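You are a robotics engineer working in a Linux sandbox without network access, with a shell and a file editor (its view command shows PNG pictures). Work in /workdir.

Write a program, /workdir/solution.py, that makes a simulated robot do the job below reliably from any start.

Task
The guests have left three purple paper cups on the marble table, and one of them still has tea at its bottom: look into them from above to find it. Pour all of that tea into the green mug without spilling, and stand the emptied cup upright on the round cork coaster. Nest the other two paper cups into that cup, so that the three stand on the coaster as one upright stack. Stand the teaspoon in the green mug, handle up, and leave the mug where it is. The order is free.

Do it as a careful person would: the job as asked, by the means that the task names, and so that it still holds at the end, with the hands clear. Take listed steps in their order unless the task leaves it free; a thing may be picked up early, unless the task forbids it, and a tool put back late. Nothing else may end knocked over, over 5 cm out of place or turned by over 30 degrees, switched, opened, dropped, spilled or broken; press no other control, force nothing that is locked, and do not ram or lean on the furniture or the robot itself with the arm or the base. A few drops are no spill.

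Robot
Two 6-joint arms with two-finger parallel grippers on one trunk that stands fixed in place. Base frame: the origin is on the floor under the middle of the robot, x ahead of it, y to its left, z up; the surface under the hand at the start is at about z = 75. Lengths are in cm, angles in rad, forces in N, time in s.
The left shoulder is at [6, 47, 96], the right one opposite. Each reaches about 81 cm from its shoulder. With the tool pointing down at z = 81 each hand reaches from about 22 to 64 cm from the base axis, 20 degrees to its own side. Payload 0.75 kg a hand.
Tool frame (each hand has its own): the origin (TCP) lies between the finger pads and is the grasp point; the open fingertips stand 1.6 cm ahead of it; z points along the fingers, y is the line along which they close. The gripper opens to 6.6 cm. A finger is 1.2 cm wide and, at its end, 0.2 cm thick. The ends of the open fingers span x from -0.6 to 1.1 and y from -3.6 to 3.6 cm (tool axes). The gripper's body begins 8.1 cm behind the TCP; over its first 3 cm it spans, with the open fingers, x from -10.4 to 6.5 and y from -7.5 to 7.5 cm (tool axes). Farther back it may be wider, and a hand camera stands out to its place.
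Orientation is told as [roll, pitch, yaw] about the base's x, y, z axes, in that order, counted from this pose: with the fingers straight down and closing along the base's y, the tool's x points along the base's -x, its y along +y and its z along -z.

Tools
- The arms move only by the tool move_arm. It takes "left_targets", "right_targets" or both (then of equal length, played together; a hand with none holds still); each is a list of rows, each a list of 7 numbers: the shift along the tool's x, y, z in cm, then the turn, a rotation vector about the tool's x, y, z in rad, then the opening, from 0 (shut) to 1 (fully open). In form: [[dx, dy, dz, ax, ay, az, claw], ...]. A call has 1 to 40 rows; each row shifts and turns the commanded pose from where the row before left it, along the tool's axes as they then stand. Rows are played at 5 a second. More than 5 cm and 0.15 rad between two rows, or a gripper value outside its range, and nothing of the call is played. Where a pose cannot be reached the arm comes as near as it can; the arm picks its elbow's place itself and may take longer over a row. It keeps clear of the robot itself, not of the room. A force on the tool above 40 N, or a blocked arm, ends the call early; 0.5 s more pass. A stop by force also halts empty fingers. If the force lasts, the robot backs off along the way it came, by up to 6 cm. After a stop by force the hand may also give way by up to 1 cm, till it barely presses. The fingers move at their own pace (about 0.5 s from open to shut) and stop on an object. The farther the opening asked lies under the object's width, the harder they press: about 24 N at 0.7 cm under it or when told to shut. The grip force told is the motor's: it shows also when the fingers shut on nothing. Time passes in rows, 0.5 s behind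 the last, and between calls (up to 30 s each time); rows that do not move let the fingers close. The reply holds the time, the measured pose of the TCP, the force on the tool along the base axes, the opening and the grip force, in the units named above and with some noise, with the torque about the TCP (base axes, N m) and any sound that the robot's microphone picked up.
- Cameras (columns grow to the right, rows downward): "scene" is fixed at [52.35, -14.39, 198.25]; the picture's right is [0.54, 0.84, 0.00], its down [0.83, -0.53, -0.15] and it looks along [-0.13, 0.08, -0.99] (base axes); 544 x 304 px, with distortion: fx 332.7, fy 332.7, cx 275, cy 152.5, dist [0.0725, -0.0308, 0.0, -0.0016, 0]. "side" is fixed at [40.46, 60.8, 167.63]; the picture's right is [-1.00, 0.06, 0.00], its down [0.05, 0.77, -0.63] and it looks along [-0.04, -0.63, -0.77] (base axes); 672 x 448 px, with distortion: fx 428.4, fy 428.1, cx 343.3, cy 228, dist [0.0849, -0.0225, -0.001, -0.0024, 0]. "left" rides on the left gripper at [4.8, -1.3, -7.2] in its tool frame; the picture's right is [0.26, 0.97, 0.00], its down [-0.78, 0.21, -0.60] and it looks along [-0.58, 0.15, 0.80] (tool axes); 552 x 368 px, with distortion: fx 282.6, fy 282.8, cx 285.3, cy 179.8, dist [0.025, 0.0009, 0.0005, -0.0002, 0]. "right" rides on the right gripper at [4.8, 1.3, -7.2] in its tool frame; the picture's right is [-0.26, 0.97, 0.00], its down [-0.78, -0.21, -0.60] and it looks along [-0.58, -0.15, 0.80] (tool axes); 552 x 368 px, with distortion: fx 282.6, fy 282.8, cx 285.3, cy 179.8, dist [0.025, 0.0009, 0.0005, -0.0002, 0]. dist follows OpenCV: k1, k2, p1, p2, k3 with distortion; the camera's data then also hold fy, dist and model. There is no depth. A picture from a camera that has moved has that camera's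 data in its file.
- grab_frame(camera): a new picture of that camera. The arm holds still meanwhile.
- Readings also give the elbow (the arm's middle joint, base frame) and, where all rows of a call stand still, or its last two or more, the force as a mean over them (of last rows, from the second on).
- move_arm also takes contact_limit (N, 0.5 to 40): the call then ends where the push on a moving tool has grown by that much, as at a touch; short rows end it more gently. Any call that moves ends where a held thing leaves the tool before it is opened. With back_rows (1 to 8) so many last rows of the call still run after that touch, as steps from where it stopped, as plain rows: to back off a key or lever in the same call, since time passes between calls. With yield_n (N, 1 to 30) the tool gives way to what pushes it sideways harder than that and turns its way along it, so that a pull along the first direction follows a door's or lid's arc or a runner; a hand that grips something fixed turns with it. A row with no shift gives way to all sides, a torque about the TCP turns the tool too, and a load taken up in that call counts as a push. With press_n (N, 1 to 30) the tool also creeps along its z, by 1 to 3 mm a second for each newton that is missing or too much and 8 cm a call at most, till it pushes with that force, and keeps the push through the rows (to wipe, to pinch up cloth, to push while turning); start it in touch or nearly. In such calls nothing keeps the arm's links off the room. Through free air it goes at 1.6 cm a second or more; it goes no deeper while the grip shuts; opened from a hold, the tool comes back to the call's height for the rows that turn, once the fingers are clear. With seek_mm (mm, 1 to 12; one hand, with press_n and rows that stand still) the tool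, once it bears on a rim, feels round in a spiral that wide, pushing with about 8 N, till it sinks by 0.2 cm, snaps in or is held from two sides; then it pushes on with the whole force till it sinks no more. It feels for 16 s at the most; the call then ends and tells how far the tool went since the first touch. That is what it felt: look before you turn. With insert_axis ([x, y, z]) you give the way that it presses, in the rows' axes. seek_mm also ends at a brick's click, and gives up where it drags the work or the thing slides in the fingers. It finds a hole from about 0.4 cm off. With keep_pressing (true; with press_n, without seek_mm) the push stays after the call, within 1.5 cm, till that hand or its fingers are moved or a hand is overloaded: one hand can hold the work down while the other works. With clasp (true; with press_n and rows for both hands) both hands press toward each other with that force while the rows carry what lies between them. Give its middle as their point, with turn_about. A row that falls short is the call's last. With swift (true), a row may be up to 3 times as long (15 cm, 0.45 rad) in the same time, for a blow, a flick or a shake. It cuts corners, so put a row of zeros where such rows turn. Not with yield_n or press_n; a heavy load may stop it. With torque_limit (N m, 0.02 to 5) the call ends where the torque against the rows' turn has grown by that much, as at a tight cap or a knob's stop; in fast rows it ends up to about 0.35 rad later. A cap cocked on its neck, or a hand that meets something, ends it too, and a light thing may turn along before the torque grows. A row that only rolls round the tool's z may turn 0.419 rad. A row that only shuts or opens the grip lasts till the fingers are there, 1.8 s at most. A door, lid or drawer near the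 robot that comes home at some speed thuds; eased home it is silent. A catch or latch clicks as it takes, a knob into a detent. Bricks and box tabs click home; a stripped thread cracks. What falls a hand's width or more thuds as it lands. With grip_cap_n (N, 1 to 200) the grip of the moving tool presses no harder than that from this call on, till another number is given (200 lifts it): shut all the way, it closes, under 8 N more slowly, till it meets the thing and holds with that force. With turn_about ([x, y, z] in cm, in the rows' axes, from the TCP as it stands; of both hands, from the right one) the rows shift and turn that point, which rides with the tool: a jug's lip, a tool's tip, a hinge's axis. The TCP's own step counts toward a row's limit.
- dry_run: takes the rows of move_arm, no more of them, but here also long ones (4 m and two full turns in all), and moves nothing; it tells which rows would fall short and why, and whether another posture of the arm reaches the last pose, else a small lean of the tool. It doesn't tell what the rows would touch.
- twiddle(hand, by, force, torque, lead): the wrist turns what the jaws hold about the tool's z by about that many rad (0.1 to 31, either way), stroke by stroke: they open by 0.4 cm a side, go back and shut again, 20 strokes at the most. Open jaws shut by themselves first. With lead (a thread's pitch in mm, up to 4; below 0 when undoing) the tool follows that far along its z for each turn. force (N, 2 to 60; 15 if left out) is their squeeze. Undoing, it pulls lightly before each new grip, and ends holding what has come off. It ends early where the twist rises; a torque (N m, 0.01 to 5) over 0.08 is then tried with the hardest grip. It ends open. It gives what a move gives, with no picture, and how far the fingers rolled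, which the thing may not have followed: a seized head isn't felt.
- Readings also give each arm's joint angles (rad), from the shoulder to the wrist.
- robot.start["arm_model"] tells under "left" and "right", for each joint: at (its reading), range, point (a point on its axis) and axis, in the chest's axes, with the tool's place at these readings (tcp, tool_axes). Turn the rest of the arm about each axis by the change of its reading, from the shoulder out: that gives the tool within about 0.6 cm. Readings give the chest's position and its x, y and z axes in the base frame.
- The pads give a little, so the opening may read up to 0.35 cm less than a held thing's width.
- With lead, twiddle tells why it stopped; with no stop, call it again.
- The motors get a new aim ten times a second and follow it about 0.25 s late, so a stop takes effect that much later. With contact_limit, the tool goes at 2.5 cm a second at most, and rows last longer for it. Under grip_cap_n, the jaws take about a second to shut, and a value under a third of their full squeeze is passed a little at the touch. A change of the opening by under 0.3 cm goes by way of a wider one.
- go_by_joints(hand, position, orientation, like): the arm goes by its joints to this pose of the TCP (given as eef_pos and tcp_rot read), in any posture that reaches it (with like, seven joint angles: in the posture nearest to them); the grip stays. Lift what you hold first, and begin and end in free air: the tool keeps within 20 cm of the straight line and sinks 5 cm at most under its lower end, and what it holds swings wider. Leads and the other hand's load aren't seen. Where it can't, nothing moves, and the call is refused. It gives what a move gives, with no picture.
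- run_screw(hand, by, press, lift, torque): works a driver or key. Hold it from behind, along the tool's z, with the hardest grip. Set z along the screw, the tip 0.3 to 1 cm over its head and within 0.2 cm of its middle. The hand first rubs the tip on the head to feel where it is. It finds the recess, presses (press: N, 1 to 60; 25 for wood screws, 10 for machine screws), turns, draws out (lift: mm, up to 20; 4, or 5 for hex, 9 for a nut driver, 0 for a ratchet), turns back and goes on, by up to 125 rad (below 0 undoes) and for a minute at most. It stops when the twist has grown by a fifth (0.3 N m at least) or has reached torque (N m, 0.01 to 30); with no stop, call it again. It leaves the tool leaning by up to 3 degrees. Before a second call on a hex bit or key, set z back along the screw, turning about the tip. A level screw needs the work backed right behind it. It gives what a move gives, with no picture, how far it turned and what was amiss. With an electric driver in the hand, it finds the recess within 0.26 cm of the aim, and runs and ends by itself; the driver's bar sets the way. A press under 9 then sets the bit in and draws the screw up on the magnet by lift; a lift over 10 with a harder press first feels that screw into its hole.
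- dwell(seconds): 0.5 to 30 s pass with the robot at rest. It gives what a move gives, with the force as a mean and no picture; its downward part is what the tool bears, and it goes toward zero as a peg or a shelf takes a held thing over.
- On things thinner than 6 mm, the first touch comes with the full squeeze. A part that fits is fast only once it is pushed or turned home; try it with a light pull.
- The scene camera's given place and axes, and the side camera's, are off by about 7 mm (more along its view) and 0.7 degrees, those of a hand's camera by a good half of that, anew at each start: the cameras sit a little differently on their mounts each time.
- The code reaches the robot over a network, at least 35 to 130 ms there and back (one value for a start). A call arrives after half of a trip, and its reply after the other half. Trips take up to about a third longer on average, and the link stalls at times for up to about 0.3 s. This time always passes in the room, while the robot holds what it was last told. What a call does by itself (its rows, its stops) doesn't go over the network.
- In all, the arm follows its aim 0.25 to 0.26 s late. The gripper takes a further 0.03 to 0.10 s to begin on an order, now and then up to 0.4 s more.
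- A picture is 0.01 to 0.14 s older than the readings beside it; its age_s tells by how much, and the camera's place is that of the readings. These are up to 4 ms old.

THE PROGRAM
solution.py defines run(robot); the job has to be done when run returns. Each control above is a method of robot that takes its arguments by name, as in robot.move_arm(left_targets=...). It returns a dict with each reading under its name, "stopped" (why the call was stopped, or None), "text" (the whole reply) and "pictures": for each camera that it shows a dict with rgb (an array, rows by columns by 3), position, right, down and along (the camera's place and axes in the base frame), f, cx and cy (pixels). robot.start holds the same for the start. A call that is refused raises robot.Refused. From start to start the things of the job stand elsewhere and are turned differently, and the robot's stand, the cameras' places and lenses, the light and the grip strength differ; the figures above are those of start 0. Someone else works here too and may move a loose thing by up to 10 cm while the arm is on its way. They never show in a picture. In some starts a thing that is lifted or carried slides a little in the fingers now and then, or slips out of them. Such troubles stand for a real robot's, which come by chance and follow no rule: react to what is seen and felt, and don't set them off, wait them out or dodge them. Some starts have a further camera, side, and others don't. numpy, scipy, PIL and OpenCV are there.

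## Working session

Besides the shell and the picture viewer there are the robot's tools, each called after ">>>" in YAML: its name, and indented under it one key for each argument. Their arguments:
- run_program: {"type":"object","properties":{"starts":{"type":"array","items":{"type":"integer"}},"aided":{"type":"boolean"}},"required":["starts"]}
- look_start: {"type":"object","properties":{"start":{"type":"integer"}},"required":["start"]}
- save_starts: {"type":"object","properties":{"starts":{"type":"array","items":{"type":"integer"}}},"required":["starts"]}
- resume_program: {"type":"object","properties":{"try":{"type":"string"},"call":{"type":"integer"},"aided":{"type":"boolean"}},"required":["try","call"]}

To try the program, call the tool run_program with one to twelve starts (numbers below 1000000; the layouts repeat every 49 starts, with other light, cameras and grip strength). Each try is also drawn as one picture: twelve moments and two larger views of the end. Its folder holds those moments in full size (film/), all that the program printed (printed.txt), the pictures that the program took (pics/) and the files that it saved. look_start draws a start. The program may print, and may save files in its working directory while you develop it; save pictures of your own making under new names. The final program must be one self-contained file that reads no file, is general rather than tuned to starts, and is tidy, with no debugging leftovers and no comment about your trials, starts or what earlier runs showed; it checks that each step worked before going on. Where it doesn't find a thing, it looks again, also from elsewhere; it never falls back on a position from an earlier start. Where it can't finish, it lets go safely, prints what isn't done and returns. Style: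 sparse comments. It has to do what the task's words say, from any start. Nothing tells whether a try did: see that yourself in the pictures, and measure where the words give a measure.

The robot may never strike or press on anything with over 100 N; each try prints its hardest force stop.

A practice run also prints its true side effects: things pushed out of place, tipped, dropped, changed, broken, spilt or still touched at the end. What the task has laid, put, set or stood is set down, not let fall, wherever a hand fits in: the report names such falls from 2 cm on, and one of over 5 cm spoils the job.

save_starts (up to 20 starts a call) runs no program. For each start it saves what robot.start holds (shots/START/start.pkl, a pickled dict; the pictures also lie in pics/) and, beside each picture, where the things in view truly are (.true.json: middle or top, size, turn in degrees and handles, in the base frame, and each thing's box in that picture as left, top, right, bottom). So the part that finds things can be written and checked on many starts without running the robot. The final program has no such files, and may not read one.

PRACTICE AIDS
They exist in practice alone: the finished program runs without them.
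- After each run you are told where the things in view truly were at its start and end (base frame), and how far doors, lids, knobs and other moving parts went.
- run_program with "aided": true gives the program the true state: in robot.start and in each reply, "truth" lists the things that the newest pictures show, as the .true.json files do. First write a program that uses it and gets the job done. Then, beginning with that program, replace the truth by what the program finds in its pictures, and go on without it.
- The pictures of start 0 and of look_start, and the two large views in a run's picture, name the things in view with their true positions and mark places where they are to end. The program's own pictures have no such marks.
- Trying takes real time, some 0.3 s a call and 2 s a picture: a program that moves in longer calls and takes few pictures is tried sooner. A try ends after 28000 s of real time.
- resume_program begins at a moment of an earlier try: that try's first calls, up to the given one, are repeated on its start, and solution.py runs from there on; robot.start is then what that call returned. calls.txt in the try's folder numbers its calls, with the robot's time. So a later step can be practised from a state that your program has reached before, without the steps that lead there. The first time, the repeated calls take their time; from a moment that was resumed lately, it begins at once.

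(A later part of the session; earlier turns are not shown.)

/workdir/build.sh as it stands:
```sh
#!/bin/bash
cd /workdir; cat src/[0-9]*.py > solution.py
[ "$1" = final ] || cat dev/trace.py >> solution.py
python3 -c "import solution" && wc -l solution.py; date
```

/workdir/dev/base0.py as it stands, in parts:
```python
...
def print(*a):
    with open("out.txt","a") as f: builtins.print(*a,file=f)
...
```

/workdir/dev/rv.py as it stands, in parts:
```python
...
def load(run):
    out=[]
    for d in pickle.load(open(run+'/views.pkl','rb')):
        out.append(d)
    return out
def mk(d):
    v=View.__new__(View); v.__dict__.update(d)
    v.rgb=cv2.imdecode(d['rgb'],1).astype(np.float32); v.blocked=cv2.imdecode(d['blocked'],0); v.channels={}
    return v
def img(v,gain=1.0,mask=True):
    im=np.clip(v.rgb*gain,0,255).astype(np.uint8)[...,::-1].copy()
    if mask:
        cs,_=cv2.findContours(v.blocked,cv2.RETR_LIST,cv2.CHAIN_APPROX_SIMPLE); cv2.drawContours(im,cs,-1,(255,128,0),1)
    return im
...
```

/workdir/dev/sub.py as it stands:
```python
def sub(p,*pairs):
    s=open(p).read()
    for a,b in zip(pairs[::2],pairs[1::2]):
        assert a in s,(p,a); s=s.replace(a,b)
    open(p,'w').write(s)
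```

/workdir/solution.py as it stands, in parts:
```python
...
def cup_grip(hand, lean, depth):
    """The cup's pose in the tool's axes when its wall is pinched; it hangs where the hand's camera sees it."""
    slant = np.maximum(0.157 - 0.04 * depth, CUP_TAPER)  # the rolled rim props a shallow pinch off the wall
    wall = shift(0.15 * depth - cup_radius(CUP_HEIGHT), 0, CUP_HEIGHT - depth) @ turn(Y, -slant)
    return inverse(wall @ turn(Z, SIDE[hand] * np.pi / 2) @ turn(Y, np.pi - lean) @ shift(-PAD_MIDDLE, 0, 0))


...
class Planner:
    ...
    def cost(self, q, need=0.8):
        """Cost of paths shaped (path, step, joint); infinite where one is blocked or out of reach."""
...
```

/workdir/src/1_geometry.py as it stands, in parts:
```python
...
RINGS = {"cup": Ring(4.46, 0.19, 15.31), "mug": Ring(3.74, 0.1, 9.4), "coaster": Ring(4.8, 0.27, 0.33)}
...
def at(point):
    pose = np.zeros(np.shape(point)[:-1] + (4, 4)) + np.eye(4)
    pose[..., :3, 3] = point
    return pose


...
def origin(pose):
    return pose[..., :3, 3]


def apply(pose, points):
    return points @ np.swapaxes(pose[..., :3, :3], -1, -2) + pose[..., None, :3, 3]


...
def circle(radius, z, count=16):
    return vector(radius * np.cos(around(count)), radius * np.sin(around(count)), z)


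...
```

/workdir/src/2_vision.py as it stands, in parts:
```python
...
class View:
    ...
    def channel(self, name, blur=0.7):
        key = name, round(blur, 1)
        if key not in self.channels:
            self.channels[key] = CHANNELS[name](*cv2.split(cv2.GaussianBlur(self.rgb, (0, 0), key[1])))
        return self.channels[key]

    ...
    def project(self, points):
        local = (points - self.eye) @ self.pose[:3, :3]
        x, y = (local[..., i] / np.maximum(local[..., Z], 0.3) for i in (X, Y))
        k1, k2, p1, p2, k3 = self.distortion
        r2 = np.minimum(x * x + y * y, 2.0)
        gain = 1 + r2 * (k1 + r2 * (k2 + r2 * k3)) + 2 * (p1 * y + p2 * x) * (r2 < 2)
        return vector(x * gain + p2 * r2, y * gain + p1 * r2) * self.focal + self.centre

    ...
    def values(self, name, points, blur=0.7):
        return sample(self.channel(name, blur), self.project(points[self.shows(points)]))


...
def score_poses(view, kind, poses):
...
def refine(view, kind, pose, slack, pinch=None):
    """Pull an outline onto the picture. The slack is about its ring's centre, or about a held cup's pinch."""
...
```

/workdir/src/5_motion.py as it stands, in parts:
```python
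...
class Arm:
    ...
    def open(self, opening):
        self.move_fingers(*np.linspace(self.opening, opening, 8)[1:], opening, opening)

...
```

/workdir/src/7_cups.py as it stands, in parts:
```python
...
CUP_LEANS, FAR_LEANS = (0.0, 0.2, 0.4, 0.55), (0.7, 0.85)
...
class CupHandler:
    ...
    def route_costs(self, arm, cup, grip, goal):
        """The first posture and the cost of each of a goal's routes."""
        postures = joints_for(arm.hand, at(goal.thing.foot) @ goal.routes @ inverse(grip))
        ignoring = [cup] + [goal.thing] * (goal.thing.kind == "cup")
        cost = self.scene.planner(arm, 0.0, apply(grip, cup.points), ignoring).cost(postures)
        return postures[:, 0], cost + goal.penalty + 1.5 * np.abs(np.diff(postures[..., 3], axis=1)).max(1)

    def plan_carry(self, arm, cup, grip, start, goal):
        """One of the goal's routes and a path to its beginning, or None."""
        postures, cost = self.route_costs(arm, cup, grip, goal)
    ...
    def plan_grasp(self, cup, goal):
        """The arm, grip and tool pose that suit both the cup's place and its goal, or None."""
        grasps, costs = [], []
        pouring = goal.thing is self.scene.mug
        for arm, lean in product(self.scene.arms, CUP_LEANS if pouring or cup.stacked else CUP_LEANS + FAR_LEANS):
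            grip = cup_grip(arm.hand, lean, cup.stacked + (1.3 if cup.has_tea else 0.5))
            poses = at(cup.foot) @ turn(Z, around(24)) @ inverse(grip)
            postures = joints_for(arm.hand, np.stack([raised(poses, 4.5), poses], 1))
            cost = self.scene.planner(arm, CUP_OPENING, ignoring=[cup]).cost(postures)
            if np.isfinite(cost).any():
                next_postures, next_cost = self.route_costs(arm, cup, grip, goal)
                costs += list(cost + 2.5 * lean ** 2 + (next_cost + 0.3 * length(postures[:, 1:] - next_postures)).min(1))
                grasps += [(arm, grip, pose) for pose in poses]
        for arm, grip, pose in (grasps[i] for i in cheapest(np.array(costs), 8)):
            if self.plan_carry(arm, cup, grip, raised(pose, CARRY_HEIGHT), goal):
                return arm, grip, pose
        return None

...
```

>>> run_program:
  starts: [85,56,32,134,83,89]
  aided: true

```text
start 85: the program ran to its end; ended at 471 s after 260 calls; force stops 0; side effects: none; picture: runs/054_start85/film.png
truly, at the start (base frame, cm): used paper cup middle [33.3, 9.8, 82.7], turned 123.0 degrees; mug middle [43.0, -14.1, 79.7], turned -96.0 degrees; coaster top [31.3, 25.5, 75.6], turned 43.0 degrees; used paper cup middle [50.7, 28.6, 82.7], turned 165.0 degrees; used paper cup middle [37.4, 48.8, 82.7], turned -153.0 degrees; cup far top [50.7, 28.6, 75.9], turned 165.0 degrees; teaspoon middle [40.9, -45.4, 75.7], turned -47.0 degrees; mug green top [43.2, -12.3, 75.7], turned -96.0 degrees; coaster middle [31.3, 25.5, 75.3], turned 43.0 degrees
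truly, at the end (base frame, cm): used paper cup middle [31.2, 25.7, 83.3], turned 139.0 degrees; mug middle [43.0, -14.1, 79.7], turned -96.0 degrees; coaster top [31.3, 25.5, 75.6], turned 43.0 degrees; used paper cup middle [31.2, 25.7, 85.1], turned 152.0 degrees; cup near top [31.2, 25.7, 76.5], turned 139.0 degrees; used paper cup middle [31.2, 25.7, 86.9], turned 162.0 degrees; cup far top [31.2, 25.7, 78.2], turned 152.0 degrees; teaspoon middle [43.3, -9.7, 82.3], turned -92.0 degrees; mug green top [43.2, -12.3, 75.7], turned -96.0 degrees
All done.

start 56: the program ran to its end; ended at 484 s after 272 calls; force stops 0; side effects: none; picture: runs/054_start56/film.png
truly, at the start (base frame, cm): used paper cup middle [40.9, -5.0, 82.7], turned 65.0 degrees; mug middle [29.2, -25.9, 79.7], turned -139.0 degrees; coaster top [30.4, 15.8, 75.6], turned 31.0 degrees; used paper cup middle [54.0, 11.2, 82.7], turned 115.0 degrees; used paper cup middle [49.4, 30.0, 82.7], turned 5.0 degrees; cup far top [54.0, 11.2, 75.9], turned 115.0 degrees; teaspoon middle [35.3, -54.6, 75.7], turned -48.0 degrees; mug green top [30.6, -24.7, 75.7], turned -139.0 degrees; coaster middle [30.4, 15.8, 75.3], turned 31.0 degrees
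truly, at the end (base frame, cm): used paper cup middle [29.9, 16.0, 83.3], turned 79.0 degrees; mug middle [29.2, -25.9, 79.7], turned -139.0 degrees; coaster top [30.4, 15.8, 75.6], turned 31.0 degrees; used paper cup middle [29.9, 16.0, 85.0], turned -24.0 degrees; cup near top [29.9, 16.0, 76.5], turned 79.0 degrees; used paper cup middle [29.9, 16.0, 86.4], turned 102.0 degrees; cup right top [29.9, 16.0, 78.2], turned -24.0 degrees; teaspoon middle [29.8, -23.0, 81.9], turned -58.0 degrees; mug green top [30.6, -24.7, 75.7], turned -139.0 degrees
All done.

start 32: the program ran to its end; ended at 631 s after 382 calls; force stops 0; side effects: none; picture: runs/054_start32/film.png
truly, at the start (base frame, cm): used paper cup middle [31.8, 1.8, 82.7], turned -76.0 degrees; mug middle [41.8, -19.9, 79.7], turned 42.0 degrees; coaster top [42.2, 18.6, 75.6], turned 177.0 degrees; used paper cup middle [56.1, 9.4, 82.7], turned 42.0 degrees; used paper cup middle [34.4, 31.5, 82.7], turned 12.0 degrees; cup far top [56.1, 9.4, 75.9], turned 42.0 degrees; teaspoon middle [27.7, -50.8, 75.7], turned -12.0 degrees; mug green top [40.5, -21.1, 75.7], turned 42.0 degrees; coaster middle [42.2, 18.6, 75.3], turned 177.0 degrees
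truly, at the end (base frame, cm): used paper cup middle [42.3, 18.6, 83.3], turned -45.0 degrees; mug middle [41.8, -19.9, 79.7], turned 42.0 degrees; coaster top [42.2, 18.6, 75.6], turned 177.0 degrees; used paper cup middle [42.3, 18.6, 84.7], turned -27.0 degrees; cup near top [42.3, 18.6, 76.5], turned -45.0 degrees; used paper cup middle [42.3, 18.6, 86.5], turned 39.0 degrees; cup right top [42.3, 18.6, 77.8], turned -27.0 degrees; teaspoon middle [39.2, -18.9, 82.3], turned -64.0 degrees; mug green top [40.5, -21.1, 75.7], turned 42.0 degrees
Setback: the mug is no longer where it was
All done.

start 134: the program ran to its end; ended at 483 s after 295 calls; force stops 0; side effects: none; picture: runs/054_start134/film.png
truly, at the start (base frame, cm): used paper cup middle [33.3, 9.8, 82.7], turned 123.0 degrees; mug middle [43.0, -14.1, 79.7], turned -96.0 degrees; coaster top [31.3, 25.5, 75.6], turned 43.0 degrees; used paper cup middle [50.7, 28.6, 82.7], turned 165.0 degrees; used paper cup middle [37.4, 48.8, 82.7], turned -153.0 degrees; cup far top [50.7, 28.6, 75.9], turned 165.0 degrees; teaspoon middle [40.9, -45.4, 75.7], turned -47.0 degrees; mug green top [43.2, -12.3, 75.7], turned -96.0 degrees; coaster middle [31.3, 25.5, 75.3], turned 43.0 degrees
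truly, at the end (base frame, cm): used paper cup middle [31.2, 25.8, 83.3], turned 149.0 degrees; mug middle [43.0, -14.1, 79.7], turned -96.0 degrees; coaster top [31.3, 25.5, 75.6], turned 43.0 degrees; used paper cup middle [31.2, 25.8, 84.7], turned 148.0 degrees; cup near top [31.2, 25.8, 76.5], turned 149.0 degrees; used paper cup middle [31.2, 25.8, 86.4], turned 153.0 degrees; cup far top [31.2, 25.8, 77.8], turned 148.0 degrees; teaspoon middle [43.2, -9.8, 82.3], turned -91.0 degrees; mug green top [43.2, -12.3, 75.7], turned -96.0 degrees
All done.

start 83: the program ran to its end; ended at 469 s after 250 calls; force stops 0; side effects: none; picture: runs/054_start83/film.png
truly, at the start (base frame, cm): used paper cup middle [27.3, 18.9, 82.7], turned -162.0 degrees; mug middle [41.7, -7.8, 79.7], turned 81.0 degrees; coaster top [33.1, 33.8, 75.6], turned 60.0 degrees; used paper cup middle [54.2, 30.7, 82.7], turned 69.0 degrees; used paper cup middle [39.5, 49.9, 82.7], turned -122.0 degrees; teaspoon middle [35.8, -29.7, 75.7], turned -37.0 degrees; mug green top [41.4, -9.6, 75.7], turned 81.0 degrees; coaster middle [33.1, 33.8, 75.3], turned 60.0 degrees
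truly, at the end (base frame, cm): used paper cup middle [33.2, 34.2, 83.3], turned -112.0 degrees; mug middle [41.7, -7.8, 79.7], turned 81.0 degrees; coaster top [33.1, 33.8, 75.6], turned 60.0 degrees; used paper cup middle [33.2, 34.2, 85.1], turned -136.0 degrees; cup near top [33.2, 34.2, 76.5], turned -112.0 degrees; used paper cup middle [33.2, 34.2, 86.4], turned 62.0 degrees; cup right top [33.2, 34.2, 78.2], turned -136.0 degrees; teaspoon middle [40.8, -7.2, 82.3], turned -72.0 degrees; mug green top [41.4, -9.6, 75.7], turned 81.0 degrees; coaster middle [33.1, 33.8, 75.3], turned 60.0 degrees
All done.

start 89: the program ran to its end; ended at 478 s after 257 calls; force stops 0; side effects: none; picture: runs/054_start89/film.png
truly, at the start (base frame, cm): used paper cup middle [37.8, 1.6, 82.7], turned 121.0 degrees; mug middle [32.5, -26.7, 79.7], turned -78.0 degrees; coaster top [30.9, 26.6, 75.6], turned 5.0 degrees; used paper cup middle [55.5, 17.9, 82.7], turned -29.0 degrees; used paper cup middle [44.9, 39.5, 82.7], turned 156.0 degrees; cup far top [55.5, 17.9, 75.9], turned -29.0 degrees; teaspoon middle [36.5, -47.7, 75.7], turned -93.0 degrees; mug green top [32.1, -24.9, 75.7], turned -78.0 degrees; coaster middle [30.9, 26.6, 75.3], turned 5.0 degrees
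truly, at the end (base frame, cm): used paper cup middle [31.0, 26.6, 83.3], turned 165.0 degrees; mug middle [32.5, -26.7, 79.7], turned -78.0 degrees; coaster top [30.9, 26.6, 75.6], turned 5.0 degrees; used paper cup middle [31.0, 26.6, 84.7], turned 129.0 degrees; cup near top [31.0, 26.6, 76.5], turned 165.0 degrees; used paper cup middle [31.0, 26.6, 86.3], turned -48.0 degrees; cup right top [31.0, 26.6, 77.8], turned 129.0 degrees; teaspoon middle [30.9, -23.2, 82.0], turned -58.0 degrees; mug green top [32.1, -24.9, 75.7], turned -78.0 degrees; coaster middle [30.9, 26.6, 75.3], turned 5.0 degrees
All done.
```

```bash
cd /workdir; grep -h "RES\|\*\* MOVED" runs/054_*/out.txt | cut -c1-200; grep -n -B28 -A8 "SETBACK" runs/054_start32/out.txt | cut -c1-200; grep -h "END" runs/054_*/out.txt | cut -c1-60
```

```text
 45    87  RES cup 0.7 the cup is not in the fingers
 86   147  RES cup 0.85 ok
207   337     ** MOVED used paper cup [31.1 25.6 85.9] -> [(array([31.3, 25.7, 84.7]), 0)] tcp ['[35 28 93]', '[29 -45 117]']
212   354     ** MOVED used paper cup [37.4 48.8 82.7] -> [(array([32.7, 44.4, 82.7]), 0)] tcp ['[33 46 116]', '[29 -45 117]']
213   354     ** MOVED used paper cup [32.7 44.4 82.7] -> [(array([31.4, 43.2, 82.7]), 0)] tcp ['[38 44 94]', '[29 -45 117]']
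246   387     ** MOVED used paper cup [31.2 25.9 87.7] -> [(array([31.2, 25.8, 86.4]), 0)] tcp ['[29 22 95]', '[29 -45 117]']
288   467      ** MOVED teaspoon [ 43.2 -12.1  83.5] -> [(array([43.2, -9.8, 82.3]), 71)] tcp ['[30 45 117]', '[43 -13 87]']
 57   111  RES cup 0.7 ok
 95   163    ** MOVED used paper cup [30.2  2.6 83. ] -> [(array([29.6,  3.1, 82.7]), 0)] tcp ['[29 45 117]', '[29 -2 90]']
 97   167  RES cup 0.85 ok
218   348     ** MOVED used paper cup [42.2 18.6 86.2] -> [(array([42.1, 18.7, 84.7]), 0)] tcp ['[39 18 93]', '[30 -45 118]']
252   396     ** MOVED used paper cup [41.9 18.6 87.7] -> [(array([42.3, 18.6, 86.5]), 0)] tcp ['[39 18 95]', '[30 -45 118]']
374   612      ** MOVED teaspoon [ 39.9 -20.3  83.1] -> [(array([ 39.2, -18.9,  82.3]), 72)] tcp ['[30 45 118]', '[41 -21 86]']
 56   112  RES cup 0.7 ok
 76   144  RES cup 0.85 ok
193   339     ** MOVED used paper cup [30.1 15.8 86.1] -> [(array([30.1, 15.9, 85. ]), 0)] tcp ['[27 14 93]', '[28 -46 116]']
226   393     ** MOVED used paper cup [29.9 16.  87.9] -> [(array([29.9, 16. , 86.4]), 0)] tcp ['[28 20 95]', '[28 -46 116]']
265   467      ** MOVED teaspoon [ 30.5 -24.1  83.4] -> [(array([ 29.8, -23. ,  81.9]), 64)] tcp ['[29 45 118]', '[31 -24 86]']
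 57   120  RES cup 0.7 ok
 81   152  RES cup 0.85 the cup does not stay where it is seen
146   285     ** MOVED used paper cup [39.5 49.9 82.7] -> [(array([33. , 49.5, 82.7]), 0)] tcp ['[33 46 116]', '[30 -44 119]']
173   318     ** MOVED used paper cup [33.2 34.1 86.4] -> [(array([33.1, 34. , 85. ]), 0)] tcp ['[37 37 93]', '[30 -45 119]']
201   372     ** MOVED used paper cup [33.  34.1 88.1] -> [(array([33.2, 34.2, 86.4]), 0)] tcp ['[32 30 95]', '[29 -45 116]']
243   453      ** MOVED teaspoon [41.5 -9.4 83.6] -> [(array([40.8, -7.2, 82.3]), 72)] tcp ['[30 45 118]', '[42 -11 86]']
 55   112  RES cup 0.7 ok
 73   147  RES cup 0.85 ok
181   329     ** MOVED used paper cup [31.4 25.7 86.4] -> [(array([31.3, 25.8, 85.1]), 0)] tcp ['[35 28 93]', '[29 -46 116]']
210   374     ** MOVED used paper cup [31.3 25.6 88.1] -> [(array([31.2, 25.7, 86.9]), 0)] tcp ['[28 23 95]', '[29 -46 116]']
253   456      ** MOVED teaspoon [ 43.1 -11.9  83.1] -> [(array([43.3, -9.7, 82.3]), 72)] tcp ['[30 44 117]', '[43 -13 87]']
 56   115  RES cup 0.7 ok
 76   148  RES cup 0.85 ok
128   242     ** MOVED used paper cup [32.  -0.3 82.7] -> [(array([38.4, -1.4, 82.8]), 0)] tcp ['[29 44 118]', '[29 -45 117]']
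129   243     ** MOVED used paper cup [38.4 -1.4 82.8] -> [(array([40.2, -1.8, 82.7]), 0)] tcp ['[28 1 95]', '[29 -45 117]']
185   340     ** MOVED used paper cup [30.8 26.6 86.5] -> [(array([30.9, 26.6, 84.7]), 0)] tcp ['[34 29 94]', '[29 -46 116]']
210   384     ** MOVED used paper cup [30.8 26.6 87.8] -> [(array([31. , 26.6, 86.3]), 0)] tcp ['[29 31 95]', '[29 -46 116]']
250   462      ** MOVED teaspoon [ 31.7 -24.3  83.2] -> [(array([ 30.9, -23.2,  82. ]), 67)] tcp ['[29 45 118]', '[32 -24 86]']
259-269   433     settle right [-0.13 0.38 0.15] -> [0.02 0.05 -0.09] 2 q [-0.2 0.3 2.3 0.0 1.0 0.0] F [-13 2 4]
260-270   433     handle ('[27.8 -50.7]', -13) -> ('[27.7 -50.7]', -12) 9.75 ('true', '[27.7 -50.8 75.7]', -12.0, 0, [75.0, 76.4])
261-271   435     settle right [0.05 0.01 -0.05] -> [0.05 0.01 -0.05] 0 q [-0.2 0.3 2.3 0.0 0.9 0.0] F [0 0 7]
262-272   435     handle ('[27.7 -50.7]', -12) -> ('[27.6 -50.7]', -12) 8.15 ('true', '[27.7 -50.8 75.7]', -12.0, 0, [75.0, 76.4])
263-279   442     feel_down want 76.70 at 76.72 aimed 76.72 F [-6 1 1]
264-280   444     spoon grip 0.64 32.6 believed [27.7 -50.6 75.7] tilt 0 ('true', '[27.7 -50.6 75.7]', -11.0, 8, [74.8, 76.7])
265-281   446     settle right [-0.22 0.07 -0.30] -> [-0.22 0.07 -0.30] 0 q [-0.2 0.3 2.3 0.0 1.0 0.0] F [-3 1 -11]
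266-281   446     spoon grip 0.64 33.3 believed [27.5 -50.5 78.4] tilt 1 ('true', '[27.5 -50.5 78.4]', -11.0, 8, [77.4, 79.5])
267-281   446    > put 
268-281   446     > bring 
269-282   446      sight scene mug False [41.0 -21.3 75.1] err [0.58 -0.17]  
270-283   446      sight left mug True [41.0 -21.3 75.1] err [0.58 -0.17] sur 0.5 seen 1.00 sup 1.00 
271-283   446      sight scene cup True [43.0 18.2 78.6] err [0.68 -0.40] sur 1.4 seen 1.00 sup 0.85 ([78.7, 94.2], 0)
272-283   446    > put 
273-283   446     > bring 
274-284   446      sight scene mug False [41.0 -21.3 75.1] err [0.57 -0.17]  
275-285   446      sight left mug True [41.0 -21.3 75.1] err [0.57 -0.17] sur 0.6 seen 1.00 sup 1.00 
276-285   446      sight scene cup True [43.0 18.2 78.6] err [0.67 -0.41] sur 1.3 seen 1.00 sup 0.85 ([78.7, 94.2], 0)
277-286   454      spoon grip 0.64 33.0 believed [34.3 -2.1 80.6] tilt -1 ('true', '[33.7 -1.9 80.8]', -30.0, 7, [79.8, 81.8])
278-287   454      sight right mug None [41.0 -21.3 75.1] err [0.57 -0.17]  
279-288   454      sight scene mug False [41.0 -21.3 75.1] err [0.57 -0.17]  
280-289   454      sight left mug None [41.0 -21.3 75.1] err [0.57 -0.17]  
281-289   454      sight* right mug None [41.0 -21.3 75.1] err [0.57 -0.17]  
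282-289   454      sight* scene mug False [41.0 -21.3 75.1] err [0.57 -0.17]  
283-291   461      sight left mug None [41.0 -21.3 75.1] err [0.57 -0.17]  
284-291   461      sight* left mug None [41.0 -21.3 75.1] err [0.57 -0.17]  
285-294   470      sight left mug None [41.0 -21.3 75.1] err [0.57 -0.17]  
286-294   470      sight* left mug None [41.0 -21.3 75.1] err [0.57 -0.17]  
287:295   473      SETBACK bring the mug is no longer where it was
288-295   473   > take_stock
289-295   473    > recover
290-295   473     spoon grip 0.64 32.7 believed [34.3 -2.0 80.6] tilt -1 ('true', '[33.7 -1.7 80.8]', -29.0, 7, [79.8, 81.7])
291-297   480     settle right [0.28 -0.22 -1.26] -> [0.03 0.12 0.12] 1 q [0.9 0.7 1.0 0.4 1.5 1.4] F [20 26 1]
292-299   482    sight scene mug False [41.0 -21.3 75.1] err [0.57 -0.17]  
293-300   482   > stand_in_mug
294-300   482    > put 
295-300   482     > bring 
295   482  END real 733 cpu 34 [('r cup', [31.2, 25.8, 83.3]
382   631  END real 922 cpu 41 [('r cup', [42.3, 18.6, 83.3]
272   484  END real 682 cpu 30 [('r cup', [29.9, 16.0, 83.3]
250   469  END real 675 cpu 32 [('r cup', [33.2, 34.2, 83.3]
260   471  END real 713 cpu 30 [('r cup', [31.2, 25.7, 83.3]
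257   478  END real 715 cpu 32 [('r cup', [31.0, 26.6, 83.3]
```

```bash
cd /workdir && grep -n -A42 "TRY cup 0.7" runs/054_start134/out.txt | cut -c1-170; grep -n -A32 "TRY cup 0.85" runs/054_start83/out.txt | cut -c1-170
```

```text
18: 35    72  TRY cup 0.7
19- 35    72  > pick cup 
20- 35    72   plan ('left', 'lean -0.70')
21- 37    78   settle left [0.09 -0.14 -0.24] -> [0.09 -0.14 -0.24] 0 q [0.6 0.5 1.4 0.6 1.6 -2.4] F [-12 10 -0]
22- 38    78   sight left cup True [33.1 9.9 75.0] err [-0.20 0.05] sur 1.0 seen 0.53 sup 1.00 
23- 39    81   settle left [0.01 -0.09 0.04] -> [0.01 -0.09 0.04] 0 q [0.6 0.5 1.5 0.6 1.5 -2.4] F [2 -2 5]
24- 40    81   sight left cup None [33.1 9.9 75.0] err [-0.20 0.05]  
25- 41    81   sight scene cup True [33.1 9.8 75.0] err [-0.20 0.05] sur 0.5 seen 0.60 sup 0.76 
26- 44    87   settle left [-0.03 0.04 -0.98] -> [-0.07 -0.01 0.13] 1 q [0.6 0.5 1.5 0.6 1.6 -2.4] F [16 -12 -6]
27- 45    87   SETBACK see_cup the cup is not in the fingers
28- 45    87  RES cup 0.7 the cup is not in the fingers
29- 45    87  > let_go
30- 45    87   > take_stock
31- 45    87    > recover
32- 46    89     settle left [-0.02 0.06 0.10] -> [-0.02 0.06 0.10] 0 q [0.6 0.5 1.5 0.6 1.6 -2.4] F [0 -0 -11]
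33- 47    89     SETBACK see_cup the cup is not in the fingers
34- 48    91     settle left [-0.00 0.02 0.13] -> [-0.00 0.02 0.13] 0 q [0.6 0.5 1.4 0.6 1.6 -2.4] F [2 -1 -10]
35- 49    91     SETBACK see_cup the cup is not in the fingers
36- 50    93     settle left [0.08 0.02 -0.09] -> [0.08 0.02 -0.09] 0 q [0.6 0.4 1.4 0.6 1.7 -2.3] F [0 -1 -11]
37- 51    93     in hand: pinch [-4.14 -0.19 14.22] turned [-1.7 0.9 5.0] tilt 1.6 true 3 err [-0.06 -0.04 -0.01] open 0.47 24.3
38- 53    96   > put_aside left
39- 53    96    > bring 
40- 54    96     sight scene cup True [50.6 28.6 75.0] err [-0.06 0.01] sur 0.5 seen 0.82 sup 1.00 
41- 54    96     sight scene cup True [37.4 49.0 75.0] err [-0.03 0.15] sur 0.3 seen 1.00 sup 1.00 
42- 54    96     sight scene mug True [43.0 -12.4 75.0] err [-0.25 -0.16] sur 0.9 seen 1.00 sup 1.00 
43- 54    96     sight scene coaster True [31.1 25.6 75.0] err [-0.19 0.13] sur 1.0 seen 0.44 sup 1.00 
44- 56    98     in hand: pinch [-4.07 -0.19 14.17] turned [-1.2 0.7 2.2] tilt 0.7 true 1 err [-0.09 0.02 0.02] open 0.47 24.2
45- 56    98    > set_down 
46- 58   102     settle left [0.25 -0.09 0.70] -> [0.12 -0.08 0.17] 1 q [0.7 0.6 1.4 0.6 1.6 -2.4] F [3 -1 5]
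47- 59   102     in hand: pinch [-4.11 -0.19 14.25] turned [-0.6 0.3 0.9] tilt 0.3 true 1 err [-0.15 -0.07 0.07] open 0.47 23.2
48- 60   104     settle left [-0.02 -0.06 0.19] -> [-0.02 -0.06 0.19] 0 q [0.7 0.6 1.4 0.6 1.5 -2.5] F [-2 3 3]
49- 60   104     > release 
50- 62   109      settle left [0.07 -0.09 -0.35] -> [0.07 -0.09 -0.35] 0 q [0.7 0.5 1.3 0.6 1.7 -2.4] F [1 -1 -7]
51- 63   109     sight left cup True [33.8 8.2 75.0] err [-0.09 0.08] sur 0.6 seen 0.57 sup 1.00 
52- 64   113   > take_stock
53- 65   113  TRY cup 0.85
54- 65   113  > pick cup 
55- 65   113   plan ('left', 'lean -0.84')
56- 68   120   settle left [-0.11 -0.08 0.42] -> [0.04 -0.05 -0.11] 1 q [0.6 0.5 1.5 0.8 1.5 -2.3] F [-13 7 -0]
57- 69   120   sight left cup True [33.8 8.2 75.0] err [-0.12 0.06] sur 0.7 seen 0.54 sup 0.98 
58- 70   122   settle left [0.15 0.05 0.03] -> [0.15 0.05 0.03] 0 q [0.6 0.6 1.6 0.8 1.4 -2.4] F [2 -1 5]
59- 71   122   sight left cup None [33.8 8.2 75.0] err [-0.12 0.06]  
60- 72   122   sight scene cup True [33.8 8.1 75.0] err [-0.13 0.04] sur 0.7 seen 0.71 sup 0.87 
37: 57   120  TRY cup 0.85
38- 57   120  > pick cup 
39- 57   120   plan ('left', 'lean -0.84')
40- 58   127   settle left [-0.07 0.16 0.01] -> [-0.07 0.16 0.01] 0 q [1.2 0.4 1.6 -0.7 1.6 2.1] F [-4 11 1]
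41- 59   127   sight left cup True [28.0 18.9 75.0] err [0.49 -0.08] sur 0.7 seen 0.67 sup 0.97 
42- 60   129   settle left [-0.02 0.00 0.15] -> [-0.02 0.00 0.15] 0 q [1.2 0.5 1.6 -0.7 1.5 2.2] F [2 -4 5]
43- 61   129   sight left cup True [29.2 20.5 75.0] err [1.66 1.52] sur 10.1 seen 0.52 sup 0.98 
44- 62   131   plan ('left', 'lean -0.84')
45- 64   134   settle left [-0.26 -0.17 -0.33] -> [0.06 0.17 -0.01] 1 q [1.2 0.4 1.6 -0.7 1.6 2.1] F [5 -18 -2]
46- 65   134   sight left cup True [27.9 18.9 75.0] err [0.45 -0.10] sur 7.4 seen 0.48 sup 0.98 
47- 65   134   plan ('left', 'lean -0.84')
48- 67   137   settle left [0.22 0.29 0.35] -> [-0.03 0.04 -0.08] 1 q [1.2 0.4 1.6 -0.7 1.6 2.1] F [-3 11 1]
49- 68   137   sight left cup True [28.0 19.0 75.0] err [0.52 -0.05] sur 0.7 seen 0.68 sup 0.95 
50- 69   139   settle left [-0.11 -0.08 -0.02] -> [-0.11 -0.08 -0.02] 0 q [1.2 0.5 1.6 -0.7 1.5 2.2] F [1 -4 5]
51- 70   139   sight left cup True [29.0 20.6 75.0] err [1.53 1.64] sur 11.3 seen 0.49 sup 0.98 
52- 71   141   plan ('left', 'lean -0.84')
53- 73   144   settle left [-0.15 -0.19 -0.42] -> [0.07 0.00 0.03] 1 q [1.2 0.4 1.6 -0.7 1.6 2.1] F [6 -17 -2]
54- 74   144   sight left cup True [28.0 18.9 75.0] err [0.49 -0.10] sur 7.5 seen 0.49 sup 0.98 
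55- 74   144   plan ('left', 'lean -0.84')
56- 75   146   settle left [0.07 0.24 0.25] -> [0.07 0.24 0.25] 0 q [1.2 0.4 1.6 -0.7 1.6 2.1] F [-4 16 -1]
57- 76   146   sight left cup True [28.0 18.9 75.0] err [0.49 -0.08] sur 0.4 seen 0.60 sup 1.00 
58- 79   150   settle left [0.10 0.12 0.60] -> [0.09 -0.02 -0.06] 2 q [1.2 0.5 1.6 -0.7 1.5 2.2] F [0 3 -3]
59- 80   150   sight left cup True [29.2 20.7 75.0] err [1.71 1.74] sur 13.7 seen 0.50 sup 0.92 
60- 81   152   SETBACK pick the cup does not stay where it is seen
61- 81   152  RES cup 0.85 the cup does not stay where it is seen
62- 81   152  > let_go
63- 81   152   > take_stock
64- 83   158    settle left [-0.09 -0.15 -0.52] -> [-0.09 -0.15 -0.52] 0 q [1.2 0.4 1.5 -0.7 1.7 2.0] F [0 3 -8]
65- 86   172    sight scene cup True [28.0 18.9 75.0] err [0.48 -0.11] sur 10.0 seen 1.00 sup 1.00 
66- 86   172   > take_stock
67- 87   172  > work_through  
68- 87   172   > take_stock
69- 88   172   > pour
```

```bash
cd /workdir && python3 dev/rv.py runs/054_start83 v/a.png 59 61 70;  python3 dev/rv.py runs/054_start134 v/b.png 45 47 51; python3 dev/rv.py runs/054_start32 v/c.png 288 291 294; python3 -c "
import cv2,numpy as np
I=[cv2.imread('v/%s.png'%k) for k in 'abc']; w=max(i.shape[1] for i in I)
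cv2.imwrite('v/x54.png',np.vstack([np.pad(i,((0,0),(0,w-i.shape[1]),(0,0))) for i in I]))"
```

```text
(no output)
```

View /workdir/v/x54.png

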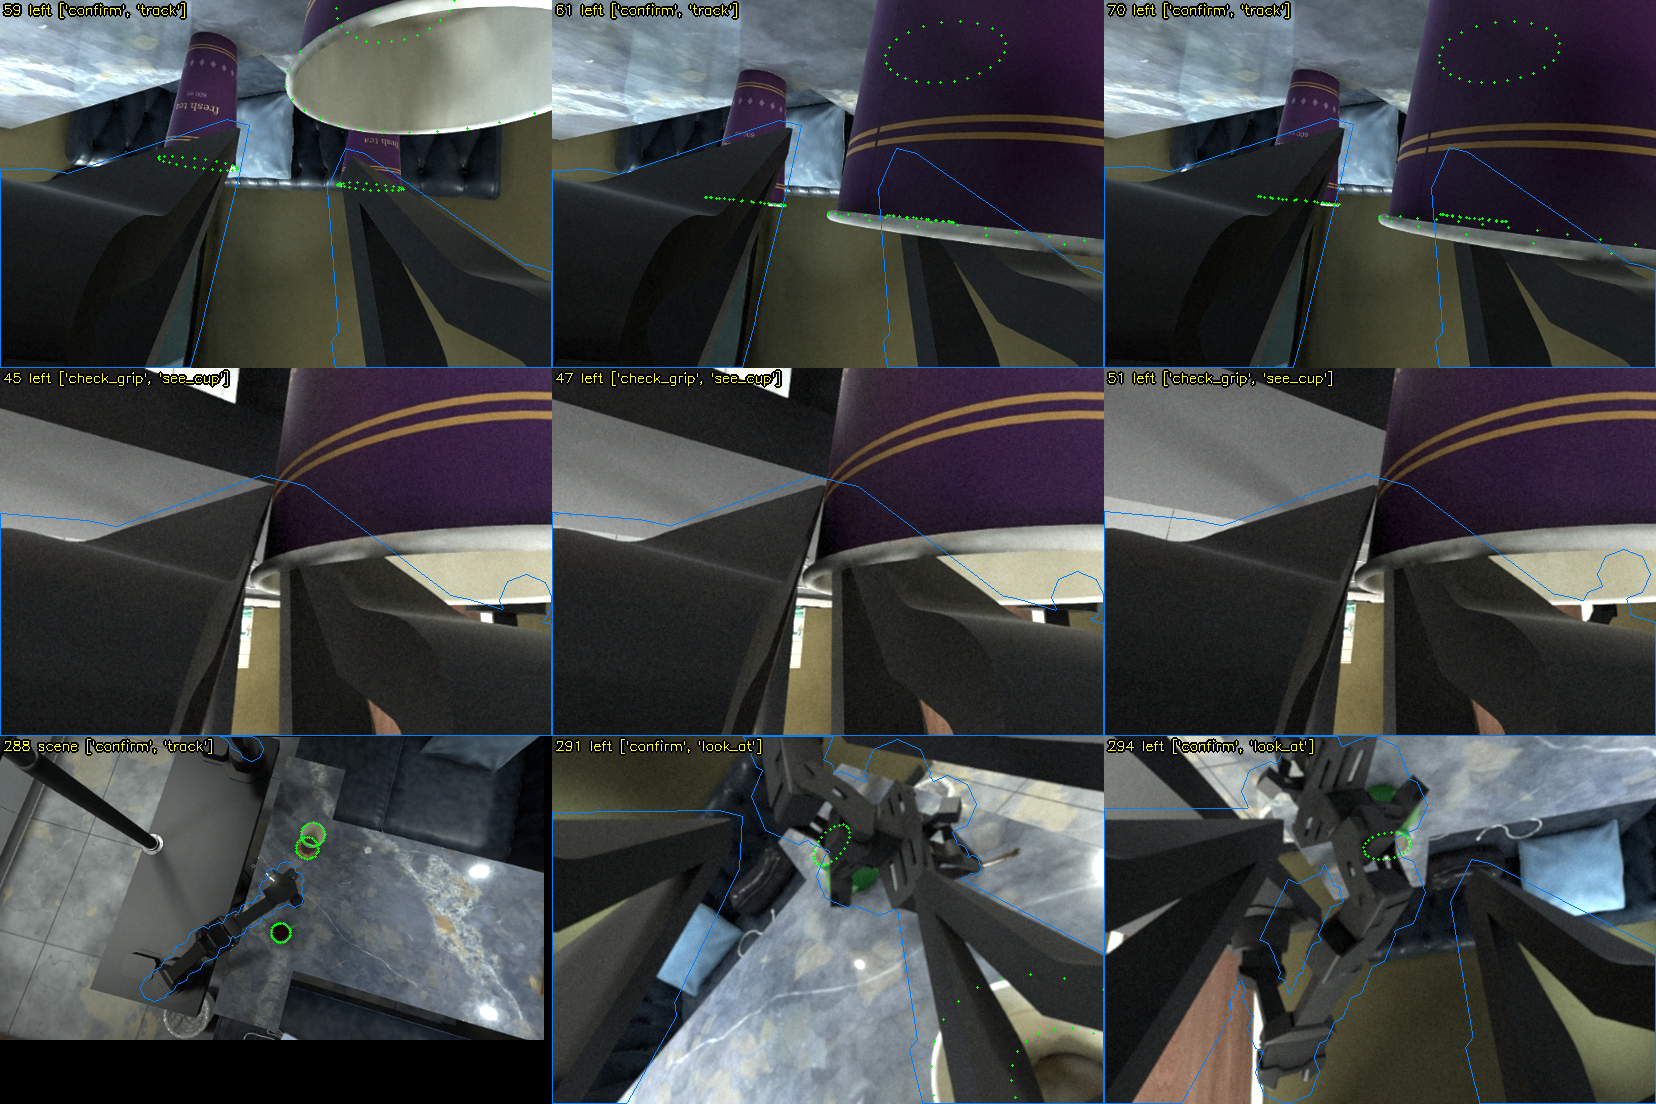

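```bash
cd /workdir && grep -h "in hand" runs/04[4]*/out.txt runs/05*/out.txt | sed 's/.*open //' | awk '{print $1}' | sort -n | uniq -c | tr '\n' ' '; echo; cat > dev/t_m.py <<'EOF'
import sys; sys.path.insert(0,'dev')
from rv import *
for d in load('runs/054_start32'):
    if d['n'] in (282,284,288,299):
        v=mk(d); f=[f for k,f,b in d['things'] if k=='mug'][0]
        fit=refine(v,'mug',at(f),(3,3,3,.03,.03,1e-3)); r=RINGS['mug']
        lv=lambda n,p,s=50:np.percentile(v.values(n,apply(fit.pose,p)),s)
        rim=circle(r.radius-.1,r.height,48); body = np.vstack([circle(r, z, 96) for r, z in ((4, 2), (4, 5), (5, 8), (6, 8))])
        print(d['n'],score_poses(v,'mug',at(f)[None]),origin(fit.pose)-f,fit.seen,fit.support,lv('warm',rim),np.median(v.channel('warm')),lv('light',rim,70),lv('green',body,98.5))
        p=v.project(f+[0,0,9]).astype(int); cv2.imwrite('v/m.png',cv2.resize(img(v,1.5,False)[p[1]-30:p[1]+30,p[0]-30:p[0]+30],None,fx=8,fy=8,interpolation=0))
EOF
python3 dev/t_m.py; python3 - <<'EOF'
import pickle,glob
for f in sorted(glob.glob('/workdir/runs/0[1-5]*/out.txt')):
    L=[l for l in open(f) if 'SETBACK see_cup' in l]
    if L:
        try: G=pickle.load(open(f.replace('out.txt','log.pkl'),'rb'))
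        except Exception: continue
        print(f[14:-8],[(n,min(G[n-1][2].get('left_opening',9),G[n-1][2].get('right_opening',9))) for n in (int(l.split()[0]) for l in L)][:6])
EOF
for f in runs/044*/out.txt runs/054*/out.txt; do echo -n "$(grep -c 'sight scene mug False' $f)/$(grep -c 'sight scene mug True' $f) "; done
```

```text
     11 0.03       1 0.04       2 0.05       3 0.06      26 0.07      18 0.08      15 0.09      28 0.1      42 0.11      26 0.12      45 0.13      52 0.14      10 0.15      28 0.16      35 0.17       9 0.18       9 0.2       5 0.21       3 0.22      12 0.23      11 0.25       3 0.27       1 0.29       5 0.3       7 0.31      18 0.32       6 0.36       3 0.37       9 0.38       1 0.39       6 0.4       6 0.42       4 0.44       4 0.46       4 0.47       3 0.48       2 0.49       2 0.5       1 0.52       1 0.6       2 0.64       3 0.65 
282 [-0.00621382] [-0.150169    0.07427134  5.52750259] 1.0 1.0 1.3772585 -5.482894 83.46497 36.08297
284 [-0.14295673] [-0.14815586  0.0749673   5.49256711] 1.0 1.0 1.7276112 -5.465345 83.04748 36.461823
288 [-2.19097821] [-0.12593841  0.10544759  5.47758713] 1.0 0.9791666666666666 1.5096459 -5.1530075 71.643036 34.68115
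299 [-1.9327391] [-0.12617615  0.09842063  5.66920983] 1.0 0.96875 1.3551363 -5.0293546 75.00651 34.742107
054_start134 [(45, 0.47), (47, 0.47), (49, 0.47)]
9/0 0/6 0/6 6/2 1/5 7/1 0/8 7/1 0/9 0/9 0/11 13/0 0/8 16/1 0/7 0/6 0/11 0/11 
```

```bash
cd /workdir && python3 - <<'EOF'
import sys; sys.path.insert(0,'dev')
from sub import sub
sub('src/7_cups.py',
'''            grip = cup_grip(arm.hand, lean, cup.stacked + (1.3 if cup.has_tea else 0.5))
''','''            grip = cup_grip(arm.hand, lean, cup.stacked + (1.3 if cup.has_tea and lean in CUP_LEANS else 0.5))
''',
'''.cost(postures)
            if np.isfinite(cost).any():
                next_postures, next_cost = self.route_costs(arm, cup, grip, goal)
                costs += list(cost + 2.5 * lean ** 2 + (next_cost''','''.cost(postures)
            cost += 2.5 * lean ** 2 + 1.5 * (lean in FAR_LEANS)
            if np.isfinite(cost).any():
                next_postures, next_cost = self.route_costs(arm, cup, grip, goal)
                costs += list(cost + (next_cost''')
EOF
./build.sh final; python3 dev/fake.py 32 38 0 9; python3 -m pyflakes solution.py 2>&1 | head; grep -n "#" solution.py | head -30; grep -n "open(\|print(\|truth" solution.py; cp solution.py old/solution_run055.py; cp -r src old/src_run055
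```

```text
1765 solution.py
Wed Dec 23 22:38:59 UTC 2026
32 All done. mu:r0 co:l0 cu:l0 cu:l2 sp:r-4 sp:r3 sim 379 calls 125 cpu 9 [31.8  1.8] [ 40. -21.]
38 All done. mu:l0 cu:l0 cu:l0 sp:r4 sim 323 calls 97 cpu 6 [32.  19.4] [33.  9.]
0 All done. mu:r0 co:l0 cu:l0 cu:l4 sp:r4 sim 324 calls 104 cpu 6 [39.8 -1.3] [ 40. -20.]
9 All done. mu:- cu:l4 mu:r2 co:l2 cu:l0 cu:l4 sp:r1 sim 353 calls 115 cpu 7 [46.4 11.2] [ 46. -15.]
python3.13: No module named pyflakes
41:# ---------------------------------------------------------------- geometry
153:    slant = np.maximum(0.157 - 0.04 * depth, CUP_TAPER)  # the rolled rim props a shallow pinch off the wall
189:# ---------------------------------------------------------------- vision
450:# ---------------------------------------------------------------- seeing the spoon
571:# ---------------------------------------------------------------- calibration
694:# ---------------------------------------------------------------- motion
954:# ---------------------------------------------------------------- looking round
967:        self.wet_side = np.zeros(3)  # in the base's axes; in a cup's own while it is held
1216:# ---------------------------------------------------------------- handling cups
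1221:# Tilt of the cup in degrees, how far its lip then is short of the mug's middle and above the mug's rim,
1222:# and how fast it tilts to get there.
1423:# ---------------------------------------------------------------- handling the spoon
1594:# ---------------------------------------------------------------- the job
866:    def open(self, opening):
1394:        self.arm.open(3.2)
1575:        arm.open(SPOON_OPENING)
1717:                arm.open(max(arm.opening, 3.2))
1744:                print("Setback:", setback)
1765:    print("Not done: " + "; ".join(job.not_done()) if job.not_done() else "All done.")
```

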